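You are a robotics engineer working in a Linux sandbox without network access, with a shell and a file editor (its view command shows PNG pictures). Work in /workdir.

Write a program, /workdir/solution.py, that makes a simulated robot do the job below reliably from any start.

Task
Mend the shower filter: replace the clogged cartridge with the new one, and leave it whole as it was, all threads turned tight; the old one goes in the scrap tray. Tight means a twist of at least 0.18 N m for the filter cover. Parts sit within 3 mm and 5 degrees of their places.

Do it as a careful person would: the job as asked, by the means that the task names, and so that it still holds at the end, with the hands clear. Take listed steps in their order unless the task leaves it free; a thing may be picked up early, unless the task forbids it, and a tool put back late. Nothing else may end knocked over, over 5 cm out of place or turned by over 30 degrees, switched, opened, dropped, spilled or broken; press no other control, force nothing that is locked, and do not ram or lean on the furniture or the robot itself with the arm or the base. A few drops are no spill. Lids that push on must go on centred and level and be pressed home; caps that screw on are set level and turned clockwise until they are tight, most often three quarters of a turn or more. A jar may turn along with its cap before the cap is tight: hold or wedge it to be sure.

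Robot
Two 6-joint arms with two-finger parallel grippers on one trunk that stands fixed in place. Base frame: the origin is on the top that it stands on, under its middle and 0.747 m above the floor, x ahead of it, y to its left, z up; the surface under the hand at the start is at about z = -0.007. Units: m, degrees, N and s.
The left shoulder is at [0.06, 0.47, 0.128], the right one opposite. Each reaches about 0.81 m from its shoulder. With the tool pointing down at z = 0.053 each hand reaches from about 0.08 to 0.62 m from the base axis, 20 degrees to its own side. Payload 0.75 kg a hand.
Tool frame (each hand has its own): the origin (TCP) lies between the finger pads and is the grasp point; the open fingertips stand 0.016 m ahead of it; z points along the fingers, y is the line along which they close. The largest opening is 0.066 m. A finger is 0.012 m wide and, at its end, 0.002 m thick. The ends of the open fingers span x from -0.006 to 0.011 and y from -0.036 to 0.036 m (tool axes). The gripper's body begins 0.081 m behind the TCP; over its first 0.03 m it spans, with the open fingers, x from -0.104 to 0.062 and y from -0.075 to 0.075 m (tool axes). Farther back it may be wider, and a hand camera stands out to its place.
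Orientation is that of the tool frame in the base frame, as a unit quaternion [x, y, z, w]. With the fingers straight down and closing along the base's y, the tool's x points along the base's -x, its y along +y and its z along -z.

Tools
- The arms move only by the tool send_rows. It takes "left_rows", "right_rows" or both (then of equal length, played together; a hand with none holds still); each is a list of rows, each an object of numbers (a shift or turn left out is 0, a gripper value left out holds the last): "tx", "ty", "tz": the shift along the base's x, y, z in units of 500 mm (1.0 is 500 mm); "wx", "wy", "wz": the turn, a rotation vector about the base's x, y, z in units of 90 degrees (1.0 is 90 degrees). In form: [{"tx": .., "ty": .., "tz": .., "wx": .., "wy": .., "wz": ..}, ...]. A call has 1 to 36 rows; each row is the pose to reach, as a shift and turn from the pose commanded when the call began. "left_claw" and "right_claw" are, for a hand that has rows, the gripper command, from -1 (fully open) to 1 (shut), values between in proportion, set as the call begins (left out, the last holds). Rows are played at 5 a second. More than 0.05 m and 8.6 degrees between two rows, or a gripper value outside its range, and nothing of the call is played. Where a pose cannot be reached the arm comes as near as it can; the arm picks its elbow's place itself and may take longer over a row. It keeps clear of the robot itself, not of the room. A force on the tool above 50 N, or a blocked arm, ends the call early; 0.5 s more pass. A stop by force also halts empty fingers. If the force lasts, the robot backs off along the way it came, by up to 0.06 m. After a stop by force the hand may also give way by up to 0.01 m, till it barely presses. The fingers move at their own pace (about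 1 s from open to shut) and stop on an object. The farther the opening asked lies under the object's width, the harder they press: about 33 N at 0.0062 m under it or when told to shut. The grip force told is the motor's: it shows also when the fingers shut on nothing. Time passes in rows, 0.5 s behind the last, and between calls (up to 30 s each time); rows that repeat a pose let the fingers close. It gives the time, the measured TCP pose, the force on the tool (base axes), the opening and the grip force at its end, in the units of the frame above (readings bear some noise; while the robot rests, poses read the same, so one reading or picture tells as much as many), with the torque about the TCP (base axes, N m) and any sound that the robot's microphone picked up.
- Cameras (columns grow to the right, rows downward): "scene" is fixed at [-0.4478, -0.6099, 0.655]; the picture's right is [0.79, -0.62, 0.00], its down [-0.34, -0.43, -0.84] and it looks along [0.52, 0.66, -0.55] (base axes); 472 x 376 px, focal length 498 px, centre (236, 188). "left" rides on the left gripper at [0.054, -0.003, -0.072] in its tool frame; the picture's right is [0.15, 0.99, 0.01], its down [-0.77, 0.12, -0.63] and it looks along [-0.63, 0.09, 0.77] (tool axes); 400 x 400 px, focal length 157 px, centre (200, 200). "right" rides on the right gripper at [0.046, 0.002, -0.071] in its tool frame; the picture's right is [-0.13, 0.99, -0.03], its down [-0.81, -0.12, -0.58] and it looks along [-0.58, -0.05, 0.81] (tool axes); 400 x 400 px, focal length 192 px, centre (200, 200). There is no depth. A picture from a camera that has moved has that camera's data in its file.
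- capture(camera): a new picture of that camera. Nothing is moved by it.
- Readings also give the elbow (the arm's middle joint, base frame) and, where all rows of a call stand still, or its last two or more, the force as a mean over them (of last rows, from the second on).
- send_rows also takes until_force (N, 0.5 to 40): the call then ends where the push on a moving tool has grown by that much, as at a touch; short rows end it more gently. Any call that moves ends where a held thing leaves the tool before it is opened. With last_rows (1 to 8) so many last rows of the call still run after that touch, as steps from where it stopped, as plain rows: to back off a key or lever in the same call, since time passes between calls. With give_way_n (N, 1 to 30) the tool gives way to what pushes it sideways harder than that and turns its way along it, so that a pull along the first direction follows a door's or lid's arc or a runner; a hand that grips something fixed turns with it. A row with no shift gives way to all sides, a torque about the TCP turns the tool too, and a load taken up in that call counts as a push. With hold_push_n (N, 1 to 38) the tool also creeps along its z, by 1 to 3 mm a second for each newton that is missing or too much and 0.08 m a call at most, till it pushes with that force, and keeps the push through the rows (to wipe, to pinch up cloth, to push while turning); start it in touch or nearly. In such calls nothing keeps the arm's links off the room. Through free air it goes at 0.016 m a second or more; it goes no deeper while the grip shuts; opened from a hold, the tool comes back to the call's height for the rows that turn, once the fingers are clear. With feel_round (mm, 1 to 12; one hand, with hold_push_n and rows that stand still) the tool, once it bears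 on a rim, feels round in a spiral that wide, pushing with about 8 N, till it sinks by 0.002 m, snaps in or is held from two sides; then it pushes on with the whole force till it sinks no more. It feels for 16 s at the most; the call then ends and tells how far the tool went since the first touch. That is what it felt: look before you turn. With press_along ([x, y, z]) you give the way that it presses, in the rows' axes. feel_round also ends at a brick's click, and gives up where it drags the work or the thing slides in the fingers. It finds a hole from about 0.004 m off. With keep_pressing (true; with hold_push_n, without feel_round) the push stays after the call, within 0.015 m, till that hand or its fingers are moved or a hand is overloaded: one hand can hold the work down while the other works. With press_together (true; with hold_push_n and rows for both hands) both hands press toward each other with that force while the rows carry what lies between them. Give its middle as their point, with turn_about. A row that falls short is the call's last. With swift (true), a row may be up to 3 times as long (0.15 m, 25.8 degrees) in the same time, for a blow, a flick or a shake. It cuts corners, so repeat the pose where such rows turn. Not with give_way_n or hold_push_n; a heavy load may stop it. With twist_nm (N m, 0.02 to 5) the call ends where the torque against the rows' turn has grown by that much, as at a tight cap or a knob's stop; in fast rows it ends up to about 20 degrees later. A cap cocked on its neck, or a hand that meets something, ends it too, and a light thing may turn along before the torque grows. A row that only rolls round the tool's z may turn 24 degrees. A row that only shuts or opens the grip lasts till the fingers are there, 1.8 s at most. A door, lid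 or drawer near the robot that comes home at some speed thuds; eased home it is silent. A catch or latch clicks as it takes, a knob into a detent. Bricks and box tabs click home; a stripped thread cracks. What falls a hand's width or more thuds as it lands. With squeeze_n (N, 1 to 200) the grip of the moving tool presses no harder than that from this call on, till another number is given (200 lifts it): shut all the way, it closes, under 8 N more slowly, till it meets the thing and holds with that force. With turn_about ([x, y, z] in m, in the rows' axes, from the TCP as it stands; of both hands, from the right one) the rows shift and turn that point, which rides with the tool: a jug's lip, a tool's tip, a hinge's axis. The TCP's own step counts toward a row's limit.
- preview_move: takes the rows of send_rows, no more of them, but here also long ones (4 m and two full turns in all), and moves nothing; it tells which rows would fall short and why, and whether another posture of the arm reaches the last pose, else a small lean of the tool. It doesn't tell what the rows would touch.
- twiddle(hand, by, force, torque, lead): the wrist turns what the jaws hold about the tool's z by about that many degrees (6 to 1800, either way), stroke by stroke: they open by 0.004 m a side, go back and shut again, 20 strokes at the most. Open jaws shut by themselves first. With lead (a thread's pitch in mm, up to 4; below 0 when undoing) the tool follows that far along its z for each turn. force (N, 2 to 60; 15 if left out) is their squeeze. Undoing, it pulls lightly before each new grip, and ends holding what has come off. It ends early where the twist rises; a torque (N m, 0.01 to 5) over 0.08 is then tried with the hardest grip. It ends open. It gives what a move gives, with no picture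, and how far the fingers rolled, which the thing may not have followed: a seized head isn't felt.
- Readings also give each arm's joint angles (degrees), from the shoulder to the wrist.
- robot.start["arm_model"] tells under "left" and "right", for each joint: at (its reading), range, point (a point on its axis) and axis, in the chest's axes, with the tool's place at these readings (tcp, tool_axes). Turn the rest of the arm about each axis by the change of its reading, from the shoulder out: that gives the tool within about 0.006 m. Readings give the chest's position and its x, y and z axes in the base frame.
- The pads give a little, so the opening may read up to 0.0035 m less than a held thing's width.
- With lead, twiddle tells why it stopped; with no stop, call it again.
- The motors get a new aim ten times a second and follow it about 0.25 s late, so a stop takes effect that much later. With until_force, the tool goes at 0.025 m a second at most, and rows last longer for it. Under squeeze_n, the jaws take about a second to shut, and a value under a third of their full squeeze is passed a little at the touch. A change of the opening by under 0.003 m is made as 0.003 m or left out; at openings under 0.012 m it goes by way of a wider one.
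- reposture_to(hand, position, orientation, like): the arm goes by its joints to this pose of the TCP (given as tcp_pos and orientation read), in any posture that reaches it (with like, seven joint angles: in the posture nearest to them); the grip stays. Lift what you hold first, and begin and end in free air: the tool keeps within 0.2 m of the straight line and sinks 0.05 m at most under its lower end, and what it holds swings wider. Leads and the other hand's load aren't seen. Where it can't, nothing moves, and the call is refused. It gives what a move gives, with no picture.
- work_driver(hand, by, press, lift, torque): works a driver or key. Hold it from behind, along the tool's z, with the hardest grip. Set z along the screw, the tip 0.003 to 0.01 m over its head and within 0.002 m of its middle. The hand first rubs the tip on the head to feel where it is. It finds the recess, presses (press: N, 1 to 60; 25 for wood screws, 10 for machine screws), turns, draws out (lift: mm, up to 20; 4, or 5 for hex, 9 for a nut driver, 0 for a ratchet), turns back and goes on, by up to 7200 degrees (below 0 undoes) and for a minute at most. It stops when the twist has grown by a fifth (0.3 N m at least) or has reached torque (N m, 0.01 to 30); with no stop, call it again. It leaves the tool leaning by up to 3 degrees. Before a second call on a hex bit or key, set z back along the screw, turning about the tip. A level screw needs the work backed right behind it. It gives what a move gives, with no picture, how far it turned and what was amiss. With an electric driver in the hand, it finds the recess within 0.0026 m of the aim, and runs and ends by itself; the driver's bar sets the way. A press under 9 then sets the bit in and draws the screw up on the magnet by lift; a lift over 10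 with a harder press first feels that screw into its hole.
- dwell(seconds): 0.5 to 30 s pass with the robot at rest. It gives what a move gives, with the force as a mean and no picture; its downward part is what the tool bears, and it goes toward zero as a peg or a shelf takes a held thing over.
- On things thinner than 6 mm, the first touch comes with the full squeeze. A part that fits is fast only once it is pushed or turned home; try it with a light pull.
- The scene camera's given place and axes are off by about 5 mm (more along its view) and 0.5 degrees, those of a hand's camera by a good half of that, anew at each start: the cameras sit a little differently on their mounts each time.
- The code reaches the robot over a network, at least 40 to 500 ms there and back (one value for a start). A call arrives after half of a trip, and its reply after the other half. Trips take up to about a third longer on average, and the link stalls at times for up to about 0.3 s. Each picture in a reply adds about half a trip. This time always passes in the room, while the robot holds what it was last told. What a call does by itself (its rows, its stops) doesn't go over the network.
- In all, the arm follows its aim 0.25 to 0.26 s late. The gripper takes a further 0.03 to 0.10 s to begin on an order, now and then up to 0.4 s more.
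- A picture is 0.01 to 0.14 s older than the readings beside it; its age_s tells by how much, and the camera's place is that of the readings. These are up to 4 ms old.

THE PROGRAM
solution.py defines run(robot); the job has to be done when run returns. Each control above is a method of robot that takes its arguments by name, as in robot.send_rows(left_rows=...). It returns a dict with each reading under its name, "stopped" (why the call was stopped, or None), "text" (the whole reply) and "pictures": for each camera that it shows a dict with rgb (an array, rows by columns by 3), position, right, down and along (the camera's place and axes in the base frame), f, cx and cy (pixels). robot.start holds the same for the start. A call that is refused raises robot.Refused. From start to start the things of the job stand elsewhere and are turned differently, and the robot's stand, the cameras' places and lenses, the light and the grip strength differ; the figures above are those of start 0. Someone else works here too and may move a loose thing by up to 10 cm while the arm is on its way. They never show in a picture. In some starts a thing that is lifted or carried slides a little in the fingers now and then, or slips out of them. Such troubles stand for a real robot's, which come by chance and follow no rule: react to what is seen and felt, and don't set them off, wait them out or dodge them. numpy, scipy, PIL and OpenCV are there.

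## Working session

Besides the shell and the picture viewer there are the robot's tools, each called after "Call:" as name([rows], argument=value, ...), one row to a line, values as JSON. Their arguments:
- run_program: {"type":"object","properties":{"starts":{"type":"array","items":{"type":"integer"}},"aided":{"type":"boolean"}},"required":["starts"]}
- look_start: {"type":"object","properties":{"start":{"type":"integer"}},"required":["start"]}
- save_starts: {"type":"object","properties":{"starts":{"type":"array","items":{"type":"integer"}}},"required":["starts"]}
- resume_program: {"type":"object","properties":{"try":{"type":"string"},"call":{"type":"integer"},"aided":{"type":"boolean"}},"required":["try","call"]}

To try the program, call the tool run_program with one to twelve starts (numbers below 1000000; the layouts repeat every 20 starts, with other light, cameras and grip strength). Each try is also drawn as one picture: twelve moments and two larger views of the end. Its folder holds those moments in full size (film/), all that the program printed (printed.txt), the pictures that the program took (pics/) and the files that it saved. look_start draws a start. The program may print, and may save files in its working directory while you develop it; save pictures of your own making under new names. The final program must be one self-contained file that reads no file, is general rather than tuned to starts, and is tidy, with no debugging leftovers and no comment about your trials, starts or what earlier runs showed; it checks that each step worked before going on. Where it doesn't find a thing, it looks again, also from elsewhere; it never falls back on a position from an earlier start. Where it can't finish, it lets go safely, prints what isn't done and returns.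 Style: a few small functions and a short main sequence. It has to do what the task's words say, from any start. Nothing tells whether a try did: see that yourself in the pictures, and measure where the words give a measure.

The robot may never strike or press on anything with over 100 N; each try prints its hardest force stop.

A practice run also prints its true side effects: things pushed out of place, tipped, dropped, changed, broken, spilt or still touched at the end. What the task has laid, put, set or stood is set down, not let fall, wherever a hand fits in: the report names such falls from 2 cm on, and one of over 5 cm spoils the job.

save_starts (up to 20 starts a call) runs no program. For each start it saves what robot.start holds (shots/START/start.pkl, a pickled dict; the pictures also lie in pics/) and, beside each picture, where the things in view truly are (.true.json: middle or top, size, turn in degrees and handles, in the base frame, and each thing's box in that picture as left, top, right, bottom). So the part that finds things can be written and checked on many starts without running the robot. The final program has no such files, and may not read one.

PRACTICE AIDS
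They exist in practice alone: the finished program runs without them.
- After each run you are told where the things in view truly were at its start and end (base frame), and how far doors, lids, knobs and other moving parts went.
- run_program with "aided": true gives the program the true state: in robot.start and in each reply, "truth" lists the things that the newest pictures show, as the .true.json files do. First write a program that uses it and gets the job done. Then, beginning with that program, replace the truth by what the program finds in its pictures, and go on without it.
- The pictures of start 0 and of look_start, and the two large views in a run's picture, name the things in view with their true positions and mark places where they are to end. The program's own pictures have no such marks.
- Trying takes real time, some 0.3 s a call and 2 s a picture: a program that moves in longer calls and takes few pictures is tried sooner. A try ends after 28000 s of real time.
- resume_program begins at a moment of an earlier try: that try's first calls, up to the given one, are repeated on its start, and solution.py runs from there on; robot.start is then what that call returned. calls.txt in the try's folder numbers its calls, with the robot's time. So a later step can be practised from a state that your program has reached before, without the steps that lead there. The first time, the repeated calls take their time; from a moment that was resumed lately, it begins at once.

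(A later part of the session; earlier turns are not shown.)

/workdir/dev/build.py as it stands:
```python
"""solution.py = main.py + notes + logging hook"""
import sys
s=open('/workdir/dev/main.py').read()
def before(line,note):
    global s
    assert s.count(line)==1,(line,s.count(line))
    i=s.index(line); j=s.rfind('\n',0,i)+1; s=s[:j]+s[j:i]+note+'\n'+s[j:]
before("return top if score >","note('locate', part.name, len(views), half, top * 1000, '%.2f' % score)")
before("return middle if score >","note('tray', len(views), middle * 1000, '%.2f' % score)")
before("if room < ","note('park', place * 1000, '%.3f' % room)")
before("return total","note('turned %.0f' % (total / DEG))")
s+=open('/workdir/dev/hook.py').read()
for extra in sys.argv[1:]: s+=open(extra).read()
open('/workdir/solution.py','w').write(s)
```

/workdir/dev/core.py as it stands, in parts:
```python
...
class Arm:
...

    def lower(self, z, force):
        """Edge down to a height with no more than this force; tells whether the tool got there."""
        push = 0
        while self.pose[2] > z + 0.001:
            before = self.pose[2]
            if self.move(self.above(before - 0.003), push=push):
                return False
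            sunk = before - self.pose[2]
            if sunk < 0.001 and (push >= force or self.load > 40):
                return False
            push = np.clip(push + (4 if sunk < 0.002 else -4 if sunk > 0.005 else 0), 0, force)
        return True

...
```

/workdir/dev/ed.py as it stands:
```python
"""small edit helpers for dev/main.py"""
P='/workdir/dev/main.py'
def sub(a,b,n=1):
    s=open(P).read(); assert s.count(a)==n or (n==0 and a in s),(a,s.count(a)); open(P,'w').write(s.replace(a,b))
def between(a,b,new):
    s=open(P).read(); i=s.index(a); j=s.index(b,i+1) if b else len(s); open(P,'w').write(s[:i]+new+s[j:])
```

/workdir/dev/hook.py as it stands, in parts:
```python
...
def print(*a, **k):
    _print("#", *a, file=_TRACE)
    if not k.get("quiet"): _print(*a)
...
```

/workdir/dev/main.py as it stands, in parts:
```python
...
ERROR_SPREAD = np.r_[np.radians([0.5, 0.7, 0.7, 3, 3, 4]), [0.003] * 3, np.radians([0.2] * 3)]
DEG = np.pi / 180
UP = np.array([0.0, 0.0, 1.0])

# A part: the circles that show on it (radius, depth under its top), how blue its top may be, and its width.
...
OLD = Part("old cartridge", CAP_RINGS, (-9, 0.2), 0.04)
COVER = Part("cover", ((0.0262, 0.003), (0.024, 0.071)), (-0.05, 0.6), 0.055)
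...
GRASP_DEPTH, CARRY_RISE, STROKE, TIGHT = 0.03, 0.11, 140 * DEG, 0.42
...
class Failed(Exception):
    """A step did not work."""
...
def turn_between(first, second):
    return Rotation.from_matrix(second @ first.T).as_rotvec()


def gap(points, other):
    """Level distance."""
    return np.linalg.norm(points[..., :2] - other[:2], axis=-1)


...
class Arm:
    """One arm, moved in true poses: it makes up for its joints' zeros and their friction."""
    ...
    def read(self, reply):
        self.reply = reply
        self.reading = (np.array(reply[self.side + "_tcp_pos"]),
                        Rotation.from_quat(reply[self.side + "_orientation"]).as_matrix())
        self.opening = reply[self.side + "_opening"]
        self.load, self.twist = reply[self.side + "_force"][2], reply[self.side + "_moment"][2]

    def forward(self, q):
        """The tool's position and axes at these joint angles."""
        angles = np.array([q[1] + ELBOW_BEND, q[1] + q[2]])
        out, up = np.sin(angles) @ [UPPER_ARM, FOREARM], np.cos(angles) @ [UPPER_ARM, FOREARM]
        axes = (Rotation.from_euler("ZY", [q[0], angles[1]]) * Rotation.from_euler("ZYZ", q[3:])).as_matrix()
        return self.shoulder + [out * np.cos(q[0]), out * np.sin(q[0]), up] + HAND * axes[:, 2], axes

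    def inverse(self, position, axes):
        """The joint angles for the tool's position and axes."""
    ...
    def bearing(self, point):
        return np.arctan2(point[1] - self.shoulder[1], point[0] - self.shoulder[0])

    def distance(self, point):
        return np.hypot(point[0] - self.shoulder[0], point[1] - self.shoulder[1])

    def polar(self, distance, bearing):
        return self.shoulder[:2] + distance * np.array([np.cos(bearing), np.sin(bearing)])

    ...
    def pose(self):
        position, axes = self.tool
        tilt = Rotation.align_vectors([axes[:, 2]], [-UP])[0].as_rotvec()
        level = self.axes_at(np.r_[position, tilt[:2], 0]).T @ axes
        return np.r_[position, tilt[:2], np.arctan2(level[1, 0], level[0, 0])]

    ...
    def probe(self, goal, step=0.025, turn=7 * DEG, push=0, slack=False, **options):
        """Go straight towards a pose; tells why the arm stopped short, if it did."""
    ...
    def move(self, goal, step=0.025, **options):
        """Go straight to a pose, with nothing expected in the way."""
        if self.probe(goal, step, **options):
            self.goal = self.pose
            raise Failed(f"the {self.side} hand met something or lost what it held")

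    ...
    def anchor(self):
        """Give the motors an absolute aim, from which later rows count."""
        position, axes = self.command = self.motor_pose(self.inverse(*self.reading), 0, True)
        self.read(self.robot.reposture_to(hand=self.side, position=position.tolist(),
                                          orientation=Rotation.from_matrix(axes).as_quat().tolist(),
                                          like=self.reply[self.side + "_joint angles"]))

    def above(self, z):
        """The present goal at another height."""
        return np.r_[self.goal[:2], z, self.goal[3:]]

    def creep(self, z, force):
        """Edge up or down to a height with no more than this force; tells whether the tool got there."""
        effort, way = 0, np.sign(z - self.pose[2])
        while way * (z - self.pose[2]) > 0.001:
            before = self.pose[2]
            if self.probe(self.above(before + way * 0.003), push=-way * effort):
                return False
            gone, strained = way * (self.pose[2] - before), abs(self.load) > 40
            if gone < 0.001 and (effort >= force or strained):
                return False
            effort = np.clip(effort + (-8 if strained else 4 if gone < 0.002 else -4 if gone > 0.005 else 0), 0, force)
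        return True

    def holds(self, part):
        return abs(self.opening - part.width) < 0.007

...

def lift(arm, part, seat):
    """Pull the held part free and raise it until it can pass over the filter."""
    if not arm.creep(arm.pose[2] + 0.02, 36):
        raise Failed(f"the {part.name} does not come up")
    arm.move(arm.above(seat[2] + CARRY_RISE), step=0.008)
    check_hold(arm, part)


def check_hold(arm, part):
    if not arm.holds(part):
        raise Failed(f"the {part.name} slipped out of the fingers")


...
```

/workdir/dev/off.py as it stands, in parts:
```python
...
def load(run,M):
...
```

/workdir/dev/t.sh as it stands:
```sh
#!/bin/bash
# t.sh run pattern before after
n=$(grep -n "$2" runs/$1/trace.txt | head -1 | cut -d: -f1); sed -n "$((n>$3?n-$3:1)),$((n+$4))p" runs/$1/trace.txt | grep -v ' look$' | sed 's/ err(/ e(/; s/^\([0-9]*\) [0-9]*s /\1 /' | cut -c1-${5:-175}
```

```bash
cd /workdir; for r in 014_start19 014_start14 014_start16; do dev/t.sh $r "does not come up" 9 0 200 | sed 's/[a-z_/]*creep//'; done; dev/t.sh 014_start19 "Not done" 12 0 200 | head -7| sed 's/[a-z_/]*creep//'
```

```text
160 l /probe at(124.2,-116.1,96.3 r-0) e(-0.8,0.4,-2.9,0.4,0.0,-0.2) F(-1,6,-1) Mz0.02 op35.7 old(112,-118,77 y-90 t0)
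161 l /probe at(124.4,-116.1,96.4 r-0) e(-0.6,0.4,-2.9,0.4,0.1,-0.4) F(0,-12,-10) Mz0.05 op35.7
162 l /probe at(124.4,-116.5,96.5 r-0) e(-0.6,0.0,-2.9,0.3,0.0,-0.2) F(2,-8,-16) Mz0.01 op35.7 old(112,-118,78 y-90 t1)
163 l /probe at(124.6,-117.4,96.9 r-0) e(-0.4,-0.9,-2.6,0.1,0.0,-0.2) F(-1,6,-22) Mz0.05 op35.7 old(112,-119,78 y-90 t1)
164 l /probe at(124.6,-117.3,96.9 r-0) e(-0.4,-0.8,-3.0,0.1,0.2,-0.2) F(1,-7,-16) Mz0.05 op35.7
165 l /probe at(124.7,-117.6,97.0 r-0) e(-0.3,-1.1,-2.9,0.0,0.1,-0.2) F(0,1,-25) Mz0.02 op35.7 old(112,-119,78 y-90 t2)
166 l /probe at(124.7,-118.6,97.5 r-0) e(-0.3,-2.1,-2.6,-0.3,0.1,-0.3) F(1,-5,-23) Mz0.02 op35.9 old(112,-120,78 y-90 t4)
167 l /probe at(124.8,-118.6,97.6 r-0) e(-0.2,-2.1,-2.9,-0.3,0.2,-0.3) F(-1,4,-33) Mz0.09 op35.7
168 l /probe at(124.8,-118.6,97.6 r-0) e(-0.2,-2.1,-3.0,-0.3,0.2,-0.3) F(0,-6,-29) Mz0.06 op35.7
# Trying again: the old cartridge does not come up.
154 l /probe at(188.1,-17.6,100.9 r-60) e(-0.4,-0.1,-0.2,0.4,0.2,-0.1) F(-1,4,-27) Mz0.05 op35.2 old(175,-22,81 y-94 t0)
155 l /probe at(188.2,-17.7,100.9 r-60) e(-0.3,-0.2,-3.0,0.4,0.2,-0.1) F(6,-22,-18) Mz0.00 op35.2
156 l /probe at(188.1,-17.7,101.0 r-60) e(-0.4,-0.2,-2.9,0.4,0.2,-0.1) F(4,-17,-20) Mz0.05 op35.2
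157 l /probe at(187.8,-17.7,101.9 r-60) e(-0.7,-0.2,-2.1,0.4,0.2,-0.0) F(4,-16,-25) Mz0.02 op35.2 old(175,-22,82 y-94 t0)
158 l /probe at(188.1,-18.2,103.3 r-60) e(-0.4,-0.7,-1.6,0.4,0.0,-0.0) F(3,-13,-30) Mz0.05 op35.2 old(175,-22,84 y-94 t0)
159 l /probe at(188.1,-18.4,105.7 r-60) e(-0.4,-0.9,-0.6,0.4,0.0,-0.0) F(3,-12,-30) Mz0.05 op35.2 old(175,-23,86 y-94 t0)
160 l /probe at(188.0,-18.5,106.9 r-60) e(-0.5,-1.0,-1.8,0.4,0.0,0.1) F(5,-16,-31) Mz0.05 op35.2 old(175,-23,87 y-94 t0)
161 l /probe at(188.0,-18.3,109.2 r-60) e(-0.5,-0.8,-0.7,0.4,0.2,0.0) F(5,-16,-30) Mz0.05 op35.2 old(175,-23,89 y-94 t0)
162 l /probe at(188.3,-18.5,109.9 r-60) e(-0.2,-1.0,-2.3,0.4,0.1,0.1) F(6,-20,-29) Mz0.05 op35.2 old(175,-23,90 y-94 t0)
# Trying again: the old cartridge does not come up.
141 l /probe at(158.4,-219.9,103.3 r-0) e(0.9,-0.9,-2.5,-0.2,0.1,-0.0) F(2,-18,-15) Mz-0.01 op35.5 old(177,-212,82 y-102 t1)
142 l /probe at(158.6,-221.3,104.4 r-0) e(1.1,-2.3,-2.0,-1.0,0.0,-0.1) F(1,-12,-17) Mz0.05 op35.5 old(177,-213,83 y-102 t3)
143 l /probe at(159.0,-222.7,107.5 r-0) e(1.5,-3.7,0.1,-1.3,-0.2,-0.2) F(2,-16,-18) Mz-0.04 op35.5 old(177,-214,86 y-102 t5)
144 l /probe at(158.9,-222.8,107.5 r-0) e(1.4,-3.8,-3.0,-1.3,-0.4,-0.4) F(3,-18,-18) Mz-0.01 op35.5
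145 l /probe at(159.3,-222.8,107.6 r-0) e(1.8,-3.8,-2.9,-1.4,-0.2,-0.4) F(1,-23,-19) Mz0.17 op35.5 old(177,-215,87 y-102 t5)
146 l /probe at(159.6,-223.1,107.8 r-0) e(2.1,-4.1,-2.8,-1.5,-0.2,-0.5) F(-1,5,-25) Mz0.12 op35.5
147 l /probe at(159.8,-223.3,108.1 r-1) e(2.3,-4.3,-2.7,-1.5,-0.2,-0.8) F(0,-4,-25) Mz0.16 op35.5
148 l anchor moved [0.1 0.1 0. ] 
149 l /probe at(159.7,-223.3,108.9 r-1) e(2.2,-4.3,-2.2,-1.6,-0.2,-1.4) F(-0,7,-4) Mz0.03 op35.5 old(178,-215,87 y-101 t5) STOP stopped in row 1 (left hand): the arm wa
# Trying again: the old cartridge does not come up.
244 l /probe at(124.7,-121.8,97.0 r-0) e(-0.3,0.2,-3.0,0.2,-0.1,-0.1) F(-0,4,-25) Mz-0.01 op35.7
245 l /probe at(124.7,-121.8,97.0 r-0) e(-0.3,0.2,-3.0,0.2,-0.1,-0.1) F(-0,4,-24) Mz-0.07 op35.7
246 l /probe at(124.7,-121.8,97.0 r-0) e(-0.3,0.2,-3.0,0.2,-0.1,-0.1) F(-1,7,-28) Mz0.00 op35.7
247 l /probe at(124.8,-121.8,97.1 r0) e(-0.2,0.2,-2.9,0.2,0.1,0.1) F(-0,7,-28) Mz-0.02 op35.7
248 l /probe at(124.9,-121.8,97.1 r-0) e(-0.1,0.2,-3.0,0.2,0.1,-0.1) F(-1,11,-30) Mz0.02 op35.7 old(112,-120,79 y-90 t4)
249 l /probe at(124.6,-121.9,97.0 r-0) e(-0.4,0.1,2.9,0.2,0.0,-0.1) F(2,-22,1) Mz0.07 op35.7
250 l /probe at(124.6,-121.7,97.0 r-0) e(-0.4,0.3,3.0,-0.1,-0.0,-0.0) F(2,-22,3) Mz-0.01 op35.7 old(112,-120,79 y-90 t3)
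```

```bash
cd /workdir; cat > tmp/a.py <<'E'
import sys,pickle,types; sys.path.insert(0,'dev')
from main import *
np.set_printoptions(linewidth=200,suppress=True,precision=2)
for run,a,b in (('014_start19',159,168),('014_start19',239,248),('014_start16',136,147)):
    L=pickle.load(open('runs/%s/log.pkl'%run,'rb')); arm=Arm(types.SimpleNamespace(start=L[0][4]),'left')
    for e in L:
        if e[0]=='send' and a<=e[1]<=b:
            arm.read(e[4]); q=arm.inverse(*arm.reading); c=arm.inverse(*e[5][-1]); p,R=arm.forward(q)
            J=np.array([np.r_[arm.forward(q+d)[0]-p,turn_between(R,arm.forward(q+d)[1])]/1e-5 for d in np.eye(6)*1e-5])
            tau=-J@np.r_[e[4]['left_force'],e[4]['left_moment']]
            print(e[1],'lead',((c-q)/DEG)[[1,2,4]],'tau',tau[[1,2,4]],'F',e[4]['left_force'],'M',e[4]['left_moment'],'q',(q/DEG)[[1,2,4]])
    print()
E
python3 tmp/a.py
```

```text
159 lead [-0.37 -1.19  0.33] tau [-2.11 -4.34 -2.53] F [-1.8, 14.6, -3.7] M [-0.45, -0.4, 0.14] q [35.89 63.46 62.65]
160 lead [-1.08 -1.11 -0.55] tau [-1.24 -2.26 -1.64] F [-0.6, 6.1, -1.1] M [0.39, 0.2, 0.02] q [36.09 63.02 63.13]
161 lead [-3.45 -1.58 -1.02] tau [-5.78 -1.18  1.17] F [0.5, -11.6, -9.8] M [0.43, 0.03, 0.05] q [36.04 63.12 63.02]
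162 lead [-3.98 -1.9  -1.33] tau [-9.56 -4.36 -0.05] F [2.0, -7.8, -15.8] M [0.58, 0.2, 0.01] q [36.07 63.06 62.96]
163 lead [-4.58 -2.09 -1.65] tau [-13.11  -9.51  -2.68] F [-1.1, 6.4, -22.0] M [0.07, 0.18, 0.05] q [36.15 62.87 62.91]
164 lead [-5.1  -1.92 -1.98] tau [-9.8  -4.61 -0.09] F [0.9, -7.2, -16.4] M [0.43, 0.21, 0.05] q [36.16 62.86 62.92]
165 lead [-5.59 -2.3  -2.28] tau [-14.72  -9.44  -2.09] F [0.4, 1.3, -24.6] M [0.32, 0.09, 0.02] q [36.14 62.89 62.83]
166 lead [-6.09 -2.68 -2.11] tau [-13.66  -7.46  -0.98] F [1.0, -5.2, -22.7] M [0.53, 0.17, 0.02] q [36.14 62.89 62.5 ]
167 lead [-6.62 -3.07 -2.46] tau [-20.04 -13.48  -3.36] F [-1.3, 4.5, -33.4] M [0.36, 0.17, 0.09] q [36.14 62.86 62.53]
168 lead [-7.13 -3.44 -2.83] tau [-17.37  -9.75  -1.47] F [0.0, -5.5, -28.8] M [0.66, 0.29, 0.06] q [36.14 62.86 62.53]

239 lead [-0.74 -0.5  -0.3 ] tau [-0.95 -3.28 -2.47] F [-1.6, 12.6, -1.0] M [-0.02, 0.12, -0.06] q [37.42 60.38 64.37]
240 lead [-3.21 -0.39 -0.69] tau [-2.71  3.15  3.72] F [2.4, -23.1, -5.1] M [0.34, 0.38, -0.15] q [37.48 60.26 64.51]
241 lead [-3.55 -1.07 -0.75] tau [-6.92 -2.7   0.54] F [1.1, -7.3, -11.9] M [0.13, 0.06, 0.04] q [37.32 60.58 64.18]
242 lead [-4.06 -1.43 -1.15] tau [-8.44 -2.83  0.92] F [2.5, -11.4, -14.2] M [0.4, 0.2, 0.04] q [37.32 60.56 64.2 ]
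243 lead [-4.59 -1.77 -1.56] tau [-9.73 -4.72 -0.27] F [-0.1, -6.8, -15.9] M [0.59, -0.08, 0.08] q [37.34 60.52 64.24]
244 lead [-5.03 -2.28 -1.78] tau [-15.1  -10.04  -2.33] F [-0.5, 3.7, -25.4] M [0.02, 0.35, -0.01] q [37.27 60.67 64.06]
245 lead [-5.54 -2.64 -2.16] tau [-14.65  -9.9   -2.55] F [-0.3, 3.9, -24.2] M [0.26, 0.53, -0.07] q [37.27 60.67 64.06]
246 lead [-6.05 -3.01 -2.55] tau [-16.54 -11.66  -3.13] F [-0.7, 7.2, -27.7] M [0.01, 0.34, 0.0] q [37.27 60.67 64.06]
247 lead [-6.56 -3.34 -2.97] tau [-16.87 -11.89  -3.21] F [-0.3, 7.3, -28.2] M [0.03, 0.49, -0.02] q [37.27 60.64 64.1 ]
248 lead [-7.07 -3.71 -3.35] tau [-18.5  -13.85  -4.42] F [-1.3, 11.1, -30.2] M [0.41, 0.22, 0.02] q [37.27 60.64 64.1 ]

137 lead [-0.41 -0.1  -0.22] tau [3.6  2.75 0.99] F [0.9, -3.2, 5.4] M [0.24, -0.07, 0.02] q [46.09 52.5  35.71]
138 lead [-0.41 -0.12 -0.21] tau [ 0.81 -1.39 -1.2 ] F [-0.7, 11.6, 1.1] M [-0.29, 0.19, -0.14] q [46.09 52.51 35.7 ]
139 lead [-0.5  -1.33  0.59] tau [-0.35 -1.24 -0.75] F [-1.2, 6.4, -0.7] M [-0.23, -0.25, 0.01] q [46.08 52.48 35.82]
140 lead [-1.39 -1.12 -0.87] tau [-2.75 -2.74 -1.58] F [-1.1, 4.9, -3.2] M [0.44, -0.09, 0.04] q [46.37 51.83 36.41]
141 lead [-3.95 -1.74 -1.27] tau [-10.55  -3.74  -0.08] F [2.1, -17.9, -14.9] M [0.49, -0.08, -0.01] q [46.33 51.99 35.93]
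142 lead [-4.47 -2.62 -1.01] tau [-12.16  -5.71  -1.18] F [1.4, -12.3, -17.1] M [0.4, 0.09, 0.05] q [46.22 52.37 34.86]
143 lead [-5.18 -2.61 -1.87] tau [-13.14  -5.77  -0.95] F [1.6, -15.9, -18.4] M [0.45, 0.14, -0.04] q [46.29 51.81 35.  ]
144 lead [-5.33 -2.93 -1.41] tau [-12.8   -5.16  -0.6 ] F [2.9, -18.2, -17.9] M [0.49, 0.19, -0.01] q [46.31 51.75 35.04]
145 lead [-5.92 -3.44 -2.18] tau [-13.42  -4.86  -0.24] F [1.4, -22.8, -18.7] M [0.64, 0.0, 0.17] q [46.29 51.81 34.92]
146 lead [-6.55 -3.84 -2.97] tau [-17.88 -12.34  -4.79] F [-1.0, 5.0, -24.7] M [0.48, 0.09, 0.12] q [46.32 51.76 34.84]
147 lead [-7.19 -4.23 -3.82] tau [-18.03 -11.03  -3.89] F [0.5, -3.9, -24.6] M [0.82, 0.07, 0.16] q [46.35 51.69 34.84]
```

```bash
cd /workdir; for r in 19 16 15 14; do grep " l .*take/grip" runs/014_start$r/trace.txt | head -1 | cut -c1-120; done; cat > dev/state.py <<'E'
"""prints code that restores calibration for resumed runs: state.py run..."""
import sys,pickle,numpy as np
rows=[]
for run,call in zip(sys.argv[1::2],sys.argv[2::2]):
    L=pickle.load(open('/workdir/runs/%s/log.pkl'%run,'rb')); er={}
    for e in L:
        if e[0]=='send' and e[1]<=int(call): er[e[2]]=e[7].round(6).tolist(); goal=e[8].round(5).tolist(); clock=e[4]['clock']
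    rows.append((clock,er,goal))
print('''
_STATES = %r
def restore(robot, side):
    clock, errors, goal = min(_STATES, key=lambda s: abs(s[0] - robot.start["clock"]))
    arm = Arm(robot, side); arm.errors = np.array(errors[side]); arm.anchor(); arm.goal = np.array(goal)
    return arm
'''%rows)
E
```

```text
158 300s l attempt/scrap_old/pick/take/grip at(124.1,-116.0,96.3 r-0) err(-0.9,0.5,-1.2,0.1,-0.1,-0.3) F(-1,6,1) Mz0.00 
138 227s l attempt/scrap_old/pick/take/grip at(157.4,-218.9,102.7 r0) err(-0.1,0.1,0.3,-0.2,0.1,0.2) F(-1,12,1) Mz-0.14 
149 272s l attempt/scrap_old/pick/take/grip at(157.9,-36.2,98.9 r90) err(-0.1,0.8,0.5,0.2,-0.0,0.2) F(-0,-0,4) Mz-0.02 o
148 294s l attempt/scrap_old/pick/take/grip at(188.4,-17.6,95.9 r-60) err(-0.1,-0.1,-0.1,0.1,0.1,0.3) F(-2,7,1) Mz-0.02 
```

```bash
cd /workdir; python3 - <<'E'
import sys; sys.path.insert(0,'dev')
from ed import *
between("def lift","def check_hold",'''def pull_free(arm):
    """Pull the held cartridge from the socket, ever harder, steering and rocking it so that it cannot wedge."""
    start, steer, effort = arm.pose, np.zeros(6), 0
    for rock in [0, 0.002, 0.004, 0.002] * 9:
        aim = np.r_[arm.polar(arm.distance(start) - rock, arm.bearing(start)), arm.pose[2] + 0.003, start[3:]]
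        stopped = arm.probe(aim + steer, push=-effort)
        if arm.pose[2] > start[2] + 0.022:
            arm.goal = start
            return
        steer = np.clip(steer + 0.6 * (aim - arm.pose), -MOST_STEER, MOST_STEER)
        if stopped or arm.load < -42:
            effort /= 2
        elif arm.pose[2] < aim[2] - 0.001:
            effort = min(effort + 4, 56)
    raise Failed("the cartridge does not come out")


def lift(arm, part, seat):
    """Raise the held part until it can pass over the filter."""
    if part is not COVER and gap(arm.pose, seat) < 0.04:
        pull_free(arm)
    arm.move(arm.above(seat[2] + CARRY_RISE), step=0.006)
    check_hold(arm, part)


''')
sub("DEG = np.pi / 180\n","DEG = np.pi / 180\nMOST_STEER = np.array([0.008, 0.008, 0, 5 * DEG, 5 * DEG, 0])\n")
between("    def creep(self","    def holds",'''    def lower(self, z, force):
        """Edge down to a height, or until something bears this force."""
        push = 0
        while self.pose[2] > z + 0.001:
            before = self.pose[2]
            stopped = self.probe(self.above(before - 0.003), push=push)
            sunk, strained = before - self.pose[2], self.load > 40
            if stopped or sunk < 0.001 and (push >= force or strained):
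                return
            push = np.clip(push + (-8 if strained else 4 if sunk < 0.002 else -4 if sunk > 0.005 else 0), 0, force)

''')
sub("arm.creep(","arm.lower(",0)
E
python3 dev/state.py 014_start19 158 014_start16 138 014_start15 149 014_start14 148 > tmp/st.py; cat >> tmp/st.py <<'E'
def _run(robot):
    arm = restore(robot, "left"); probe = arm.probe; out = []
    def p2(goal, *a, **k):
        s = probe(goal, *a, **k); t = [t for t in arm.reply["truth"] if t["name"] == "clogged cartridge"]
        out.append("%d:%.0f/%.1f/%.0fN/t%s%s" % (-k.get("push", 0), (arm.pose[2] - s0[2]) * 1000, (arm.distance(arm.pose) - arm.distance(s0)) * 1000, -arm.load, t and t[0]["tilt"], "STOP" if s else "")); return s
    arm.probe = p2; s0 = arm.pose
    try: lift(arm, OLD, s0[:3] + UP * 0.025)
    finally: print(" ".join(out))
E
python3 dev/build.py tmp/st.py
```

```text
(no output)
```

Call:
resume_program(try="014_start19", call=158, aided=true)

```text
start 19: the program ran to its end; ended at 324 s after 22 calls; force stops 2, the hardest at 50 N; side effects: sf spent is still touched; picture: runs/015_start19/film.png
truly, at the start (base frame, m): new cartridge middle [-0.001, -0.187, 0.04], turned -84.0 degrees; filter cover middle [0.112, -0.117, 0.085], turned -90.0 degrees; clogged cartridge middle [0.112, -0.117, 0.077], turned -90.0 degrees; scrap top [0.176, 0.17, -0.002], turned -84.0 degrees; leaflet middle [0.316, -0.243, 0.134], turned -90.0 degrees; cross handle middle [0.296, -0.519, 0.003], turned 11.0 degrees; scrap tray middle [0.176, 0.17, 0.01], turned -84.0 degrees
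truly, at the end (base frame, m): new cartridge middle [-0.001, -0.187, 0.04], turned -84.0 degrees; filter cover middle [0.154, -0.256, 0.037], turned 151.0 degrees; clogged cartridge middle [0.11, -0.118, 0.209], turned -90.0 degrees; scrap top [0.176, 0.17, -0.002], turned -84.0 degrees; leaflet middle [0.316, -0.243, 0.134], turned -90.0 degrees; cross handle middle [0.296, -0.519, 0.003], turned 11.0 degrees; scrap tray middle [0.176, 0.17, 0.01], turned -84.0 degrees
0:0/-1.3/16N/t1 4:0/-1.3/5N/t1 8:0/-1.5/10N/t1 12:1/-1.5/28N/t1 16:2/-1.3/21N/t1 20:4/-1.1/24N/t1 20:5/-0.9/19N/t1 24:8/-1.1/30N/t1 24:11/-0.1/29N/t0 24:11/0.0/19N/t0 28:11/0.1/8N/t0STOP 14:11/-0.2/7N/t0STOP 7:12/-2.3/13N/t2 11:12/-3.1/12N/t3 15:12/-3.1/9N/t3 19:12/-2.9/6N/t2 23:17/-1.1/27N/t1 23:40/5.4/10N/t3 0:132/-0.9/10N/t1
```

Call:
resume_program(try="014_start16", call=138, aided=true)

```text
start 16: the program ran to its end; ended at 240 s after 13 calls; force stops 1, the hardest at 50 N; side effects: sf spent is still touched; picture: runs/016_start16/film.png
truly, at the start (base frame, m): new cartridge middle [0.288, -0.201, 0.044], turned -17.0 degrees; filter cover middle [0.176, -0.211, 0.09], turned -14.0 degrees; clogged cartridge middle [0.176, -0.211, 0.081], turned -102.0 degrees; scrap top [0.312, 0.051, 0.001], turned -87.0 degrees; leaflet middle [0.461, -0.343, 0.137], turned -94.0 degrees; cross handle middle [0.27, -0.645, 0.006], turned 6.0 degrees
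truly, at the end (base frame, m): new cartridge middle [0.288, -0.201, 0.044], turned -17.0 degrees; filter cover middle [0.006, -0.144, 0.041], turned 94.0 degrees; clogged cartridge middle [0.175, -0.211, 0.197], turned -103.0 degrees; scrap top [0.312, 0.051, 0.001], turned -87.0 degrees; leaflet middle [0.461, -0.343, 0.137], turned -94.0 degrees; scrap tray middle [0.312, 0.051, 0.014], turned -87.0 degrees; cross handle middle [0.27, -0.645, 0.006], turned 6.0 degrees
0:-0/-0.7/8N/t1 4:-0/-0.9/5N/t1 8:0/-0.4/9N/t0 12:0/-0.3/20N/t0 16:11/2.4/21N/t2 16:13/2.4/21N/t2 16:14/0.9/-1N/t1STOP 8:15/-5.0/13N/t5 12:16/-4.0/15N/t5 16:26/4.6/11N/t3 0:115/-0.3/6N/t0
```

Call:
resume_program(try="014_start15", call=149, aided=true)

```text
start 15: the program ran to its end; ended at 306 s after 34 calls; force stops 4, the hardest at 50 N; side effects: sf spent is still touched; picture: runs/017_start15/film.png
truly, at the start (base frame, m): new cartridge middle [0.103, -0.263, 0.04], turned 28.0 degrees; filter cover middle [0.162, -0.04, 0.088], turned -87.0 degrees; clogged cartridge middle [0.162, -0.04, 0.079], turned -87.0 degrees; scrap top [0.195, 0.272, -0.005], turned -103.0 degrees; leaflet middle [0.471, 0.086, 0.125], turned -79.0 degrees; scrap tray middle [0.195, 0.272, 0.007], turned -103.0 degrees; cross handle middle [0.275, -0.433, 0.0], turned 16.0 degrees
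truly, at the end (base frame, m): new cartridge middle [0.103, -0.263, 0.04], turned 28.0 degrees; filter cover middle [0.345, -0.258, 0.037], turned -149.0 degrees; clogged cartridge middle [0.163, -0.039, 0.211], turned -86.0 degrees; scrap top [0.195, 0.272, -0.005], turned -103.0 degrees; cross handle middle [0.275, -0.433, 0.0], turned 16.0 degrees; leaflet middle [0.471, 0.086, 0.125], turned -79.0 degrees; scrap tray middle [0.195, 0.272, 0.007], turned -103.0 degrees
0:0/-0.1/18N/t0 4:0/-0.0/9N/t0 8:1/-0.4/10N/t0 12:1/-0.8/18N/t0 16:3/-1.0/25N/t0 16:8/-0.8/29N/t0 16:8/-0.7/12N/t0 20:8/-0.8/29N/t0 24:10/-0.9/29N/t0 24:11/-0.8/25N/t0 28:10/-0.8/3N/t0STOP 14:10/-1.0/5N/t1STOP 7:10/-1.0/17N/t1 11:11/-1.1/17N/t1 15:11/-1.1/16N/t1 19:11/-1.2/28N/t1 23:18/-1.8/28N/t1 23:18/-1.7/24N/t1 27:19/-1.7/22N/t1 31:18/-1.7/4N/t1STOP 15:18/-1.8/26N/t1 19:19/-1.8/24N/t1 23:18/-1.7/5N/t1STOP 11:18/-2.0/10N/t2 15:19/-2.1/21N/t2 19:19/-2.0/18N/t2 23:19/-2.1/30N/t2 27:38/-4.2/8N/t3 0:132/-0.3/8N/t1
```

```bash
cd /workdir; grep -h STOP runs/01[567]_*/trace.txt | head -3 | sed 's/.*STOP//' | cut -c1-420; python3 - <<'E'
import sys; sys.path.insert(0,'dev')
from ed import *
sub("[0, 0.002, 0.004, 0.002] * 9","[0, 0.0015, 0, -0.0015] * 9")
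sub("steer = np.clip(steer + 0.6 * (aim - arm.pose), -MOST_STEER, MOST_STEER)","steer = 0.7 * (steer + aim - arm.pose) * [1, 1, 0, 1, 1, 0]")
sub("MOST_STEER = np.array([0.008, 0.008, 0, 5 * DEG, 5 * DEG, 0])\n","")
E
python3 dev/build.py tmp/st.py
```

```text
 stopped in row 1 (left hand): the force on the tool passed its limit at 50 N (the readings are from after the stop); the commanded pose is now the measured one
 stopped in row 1 (left hand): the force on the tool passed its limit at 50 N (the readings are from after the stop); the commanded pose is now the measured one
 7:12/-2.3/13N/t2 11:12/-3.1/12N/t3 15:12/-3.1/9N/t3 19:12/-2.9/6N/t2 23:17/-1.1/27N/t1 23:40/5.4/10N/t3 0:132/-0.9/10N/t1
```

Call:
resume_program(try="014_start19", call=158, aided=true)

```text
start 19: the program ran to its end; ended at 328 s after 25 calls; force stops 3, the hardest at 50 N; side effects: sf spent is still touched; picture: runs/018_start19/film.png
truly, at the start (base frame, m): new cartridge middle [-0.001, -0.187, 0.04], turned -84.0 degrees; filter cover middle [0.112, -0.117, 0.085], turned -90.0 degrees; clogged cartridge middle [0.112, -0.117, 0.077], turned -90.0 degrees; scrap top [0.176, 0.17, -0.002], turned -84.0 degrees; leaflet middle [0.316, -0.243, 0.134], turned -90.0 degrees; cross handle middle [0.296, -0.519, 0.003], turned 11.0 degrees; scrap tray middle [0.176, 0.17, 0.01], turned -84.0 degrees
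truly, at the end (base frame, m): new cartridge middle [-0.001, -0.187, 0.04], turned -84.0 degrees; filter cover middle [0.154, -0.256, 0.037], turned 151.0 degrees; clogged cartridge middle [0.111, -0.116, 0.209], turned -91.0 degrees; scrap top [0.176, 0.17, -0.002], turned -84.0 degrees; leaflet middle [0.316, -0.243, 0.134], turned -90.0 degrees; cross handle middle [0.296, -0.519, 0.003], turned 11.0 degrees; scrap tray middle [0.176, 0.17, 0.01], turned -84.0 degrees
0:0/-1.3/17N/t1 4:0/-1.3/14N/t1 8:0/-1.3/15N/t1 12:1/0.8/15N/t1 16:1/0.9/22N/t1 20:1/1.5/6N/t2 24:1/1.6/13N/t2 28:7/3.6/33N/t5 28:8/4.0/31N/t6 32:9/4.0/27N/t6 36:8/4.1/8N/t6STOP 18:8/4.0/6N/t6STOP 9:9/0.8/12N/t2 13:9/0.5/8N/t2 17:9/0.5/14N/t2 21:9/0.4/18N/t2 25:9/0.5/26N/t2 29:9/1.2/29N/t2 33:10/2.2/33N/t3 37:37/17.9/3N/t11STOP 0:132/-1.5/9N/t16
```

Call:
resume_program(try="014_start16", call=138, aided=true)

```text
start 16: the program ran to its end; ended at 239 s after 11 calls; force stops 1, the hardest at 50 N; side effects: sf spent is still touched; picture: runs/019_start16/film.png
truly, at the start (base frame, m): new cartridge middle [0.288, -0.201, 0.044], turned -17.0 degrees; filter cover middle [0.176, -0.211, 0.09], turned -14.0 degrees; clogged cartridge middle [0.176, -0.211, 0.081], turned -102.0 degrees; scrap top [0.312, 0.051, 0.001], turned -87.0 degrees; leaflet middle [0.461, -0.343, 0.137], turned -94.0 degrees; cross handle middle [0.27, -0.645, 0.006], turned 6.0 degrees
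truly, at the end (base frame, m): new cartridge middle [0.288, -0.201, 0.044], turned -17.0 degrees; filter cover middle [0.006, -0.144, 0.041], turned 94.0 degrees; clogged cartridge middle [0.173, -0.211, 0.197], turned -103.0 degrees; scrap top [0.312, 0.051, 0.001], turned -87.0 degrees; leaflet middle [0.461, -0.343, 0.137], turned -94.0 degrees; scrap tray middle [0.312, 0.051, 0.014], turned -87.0 degrees; cross handle middle [0.27, -0.645, 0.006], turned 6.0 degrees
0:-0/-0.7/8N/t1 4:-0/-0.9/5N/t1 8:1/0.6/15N/t0 12:9/3.5/14N/t3 12:14/3.0/19N/t3 12:14/2.7/0N/t3STOP 6:15/-0.7/6N/t0 10:27/1.8/9N/t1 0:116/-0.5/7N/t1
```

Call:
resume_program(try="014_start15", call=149, aided=true)

```text
start 15: the program ran to its end; ended at 306 s after 39 calls; force stops 0; side effects: sf spent is still touched; picture: runs/020_start15/film.png
truly, at the start (base frame, m): new cartridge middle [0.103, -0.263, 0.04], turned 28.0 degrees; filter cover middle [0.162, -0.04, 0.088], turned -87.0 degrees; clogged cartridge middle [0.162, -0.04, 0.079], turned -87.0 degrees; scrap top [0.195, 0.272, -0.005], turned -103.0 degrees; leaflet middle [0.471, 0.086, 0.125], turned -79.0 degrees; scrap tray middle [0.195, 0.272, 0.007], turned -103.0 degrees; cross handle middle [0.275, -0.433, 0.0], turned 16.0 degrees
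truly, at the end (base frame, m): new cartridge middle [0.103, -0.263, 0.04], turned 28.0 degrees; filter cover middle [0.345, -0.258, 0.037], turned -149.0 degrees; clogged cartridge middle [0.162, -0.041, 0.087], turned -87.0 degrees; scrap top [0.195, 0.272, -0.005], turned -103.0 degrees; leaflet middle [0.471, 0.086, 0.125], turned -79.0 degrees; scrap tray middle [0.195, 0.272, 0.007], turned -103.0 degrees; cross handle middle [0.275, -0.433, 0.0], turned 16.0 degrees
0:0/-0.1/18N/t0 4:0/-0.1/18N/t0 8:0/-0.1/18N/t0 12:0/-0.2/22N/t0 16:0/0.1/20N/t0 20:1/0.4/11N/t0 24:1/0.4/16N/t0 28:1/0.4/23N/t0 32:2/0.6/29N/t0 36:2/0.7/24N/t0 40:1/0.8/1N/t0STOP 20:2/0.7/17N/t0 24:2/0.7/19N/t0 28:2/0.8/14N/t0 32:2/0.8/24N/t0 36:2/0.7/29N/t0 40:2/0.8/31N/t0 44:1/0.9/-2N/t0STOP 22:2/0.7/14N/t0 26:2/0.6/26N/t0 30:3/0.5/31N/t0 34:3/0.6/25N/t0 38:3/0.6/28N/t0 42:7/0.8/36N/t0 42:8/0.7/31N/t0 46:8/0.7/-3N/t0 50:8/0.7/4N/t0 54:8/0.6/15N/t0 56:8/0.6/15N/t0 56:8/0.6/8N/t0 56:8/0.6/7N/t0 56:8/0.4/22N/t0 56:8/0.4/23N/t0 56:8/0.4/6N/t0 56:8/0.2/25N/t0 56:8/0.9/12N/t1
Traceback (most recent call last):
  File "solution.py", line 763, in run
    _run(robot)
    ~~~~^^^^^^^
  File "solution.py", line 782, in _run
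    try: lift(arm, OLD, s0[:3] + UP * 0.025)
         ~~~~^^^^^^^^^^^^^^^^^^^^^^^^^^^^^^^
  File "solution.py", line 498, in lift
    pull_free(arm)
    ~~~~~~~~~^^^^^
  File "solution.py", line 492, in pull_free
    raise Failed("the cartridge does not come out")
<run_path>.Failed: the cartridge does not come out
```

```bash
cd /workdir; sed 's/lift.pull_free.probe//; s/err([^)]*)//' runs/020_start15/trace.txt | sed -n '11,15p;28,40p' | cut -c1-330; grep -h STOP runs/018*/trace.txt | sed 's/.*STOP//' | cut -c1-200 | head -3
```

```text
10 280s l lift/pull_free/p2/probe at(158.0,-36.7,100.3 r90)  F(2,-8,-29) Mz0.04 op37.5 old(162,-41,80 y-86 t0)
11 281s l lift/pull_free/p2/probe at(158.0,-36.8,100.5 r90)  F(7,-34,-24) Mz0.05 op37.5
12 l anchor moved [ 0. -0.  0.] 
13 283s l lift/pull_free/p2/probe at(157.9,-36.9,100.0 r90)  F(1,-6,-1) Mz0.02 op37.5 STOP stopped in row 1 (left hand): the arm was blocked; the commanded pose is now the measured one
14 284s l lift/pull_free/p2/probe at(157.9,-36.8,100.3 r90)  F(3,-19,-17) Mz0.06 op37.5
27 295s l lift/pull_free/p2/probe at(158.0,-36.9,106.1 r90)  F(3,-14,-36) Mz0.04 op37.5 old(162,-41,86 y-87 t0)
28 296s l lift/pull_free/p2/probe at(158.1,-36.8,106.8 r90)  F(6,-30,-31) Mz0.00 op37.5 old(162,-41,87 y-87 t0)
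29 298s l lift/pull_free/p2/probe at(158.0,-36.8,106.3 r90)  F(2,-16,3) Mz-0.01 op37.5
30 298s l lift/pull_free/p2/probe at(157.8,-36.8,106.3 r90)  F(0,-12,-4) Mz0.01 op37.5
31 299s l lift/pull_free/p2/probe at(157.8,-36.7,106.3 r90)  F(-1,4,-15) Mz0.04 op37.5
32 300s l lift/pull_free/p2/probe at(157.8,-36.7,106.4 r90)  F(0,-7,-15) Mz0.04 op37.5
33 301s l lift/pull_free/p2/probe at(157.8,-36.7,106.4 r90)  F(4,-25,-8) Mz0.02 op37.5
34 302s l lift/pull_free/p2/probe at(157.8,-36.7,106.4 r90)  F(5,-24,-7) Mz0.06 op37.5
35 303s l lift/pull_free/p2/probe at(157.9,-36.5,106.5 r90)  F(-2,8,-22) Mz0.01 op37.5
36 304s l lift/pull_free/p2/probe at(158.0,-36.5,106.5 r90)  F(-2,8,-23) Mz0.08 op37.5
37 304s l lift/pull_free/p2/probe at(157.9,-36.5,106.4 r90)  F(4,-26,-6) Mz0.01 op37.5
38 305s l lift/pull_free/p2/probe at(157.9,-36.3,106.5 r90)  F(-2,9,-25) Mz0.07 op37.5
39 306s l lift/pull_free/p2/probe at(158.1,-37.0,106.7 r90)  F(-5,23,-12) Mz0.04 op37.5 old(162,-41,87 y-87 t1)
 stopped in row 1 (left hand): the force on the tool passed its limit at 50 N (the readings are from after the stop); the commanded pose is now the measured one
 stopped in row 1 (left hand): the force on the tool passed its limit at 50 N (the readings are from after the stop); the commanded pose is now the measured one
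 stopped in row 1 (left hand): the force on the tool passed its limit at 50 N (the readings are from after the stop); the commanded pose is now the measured one
```

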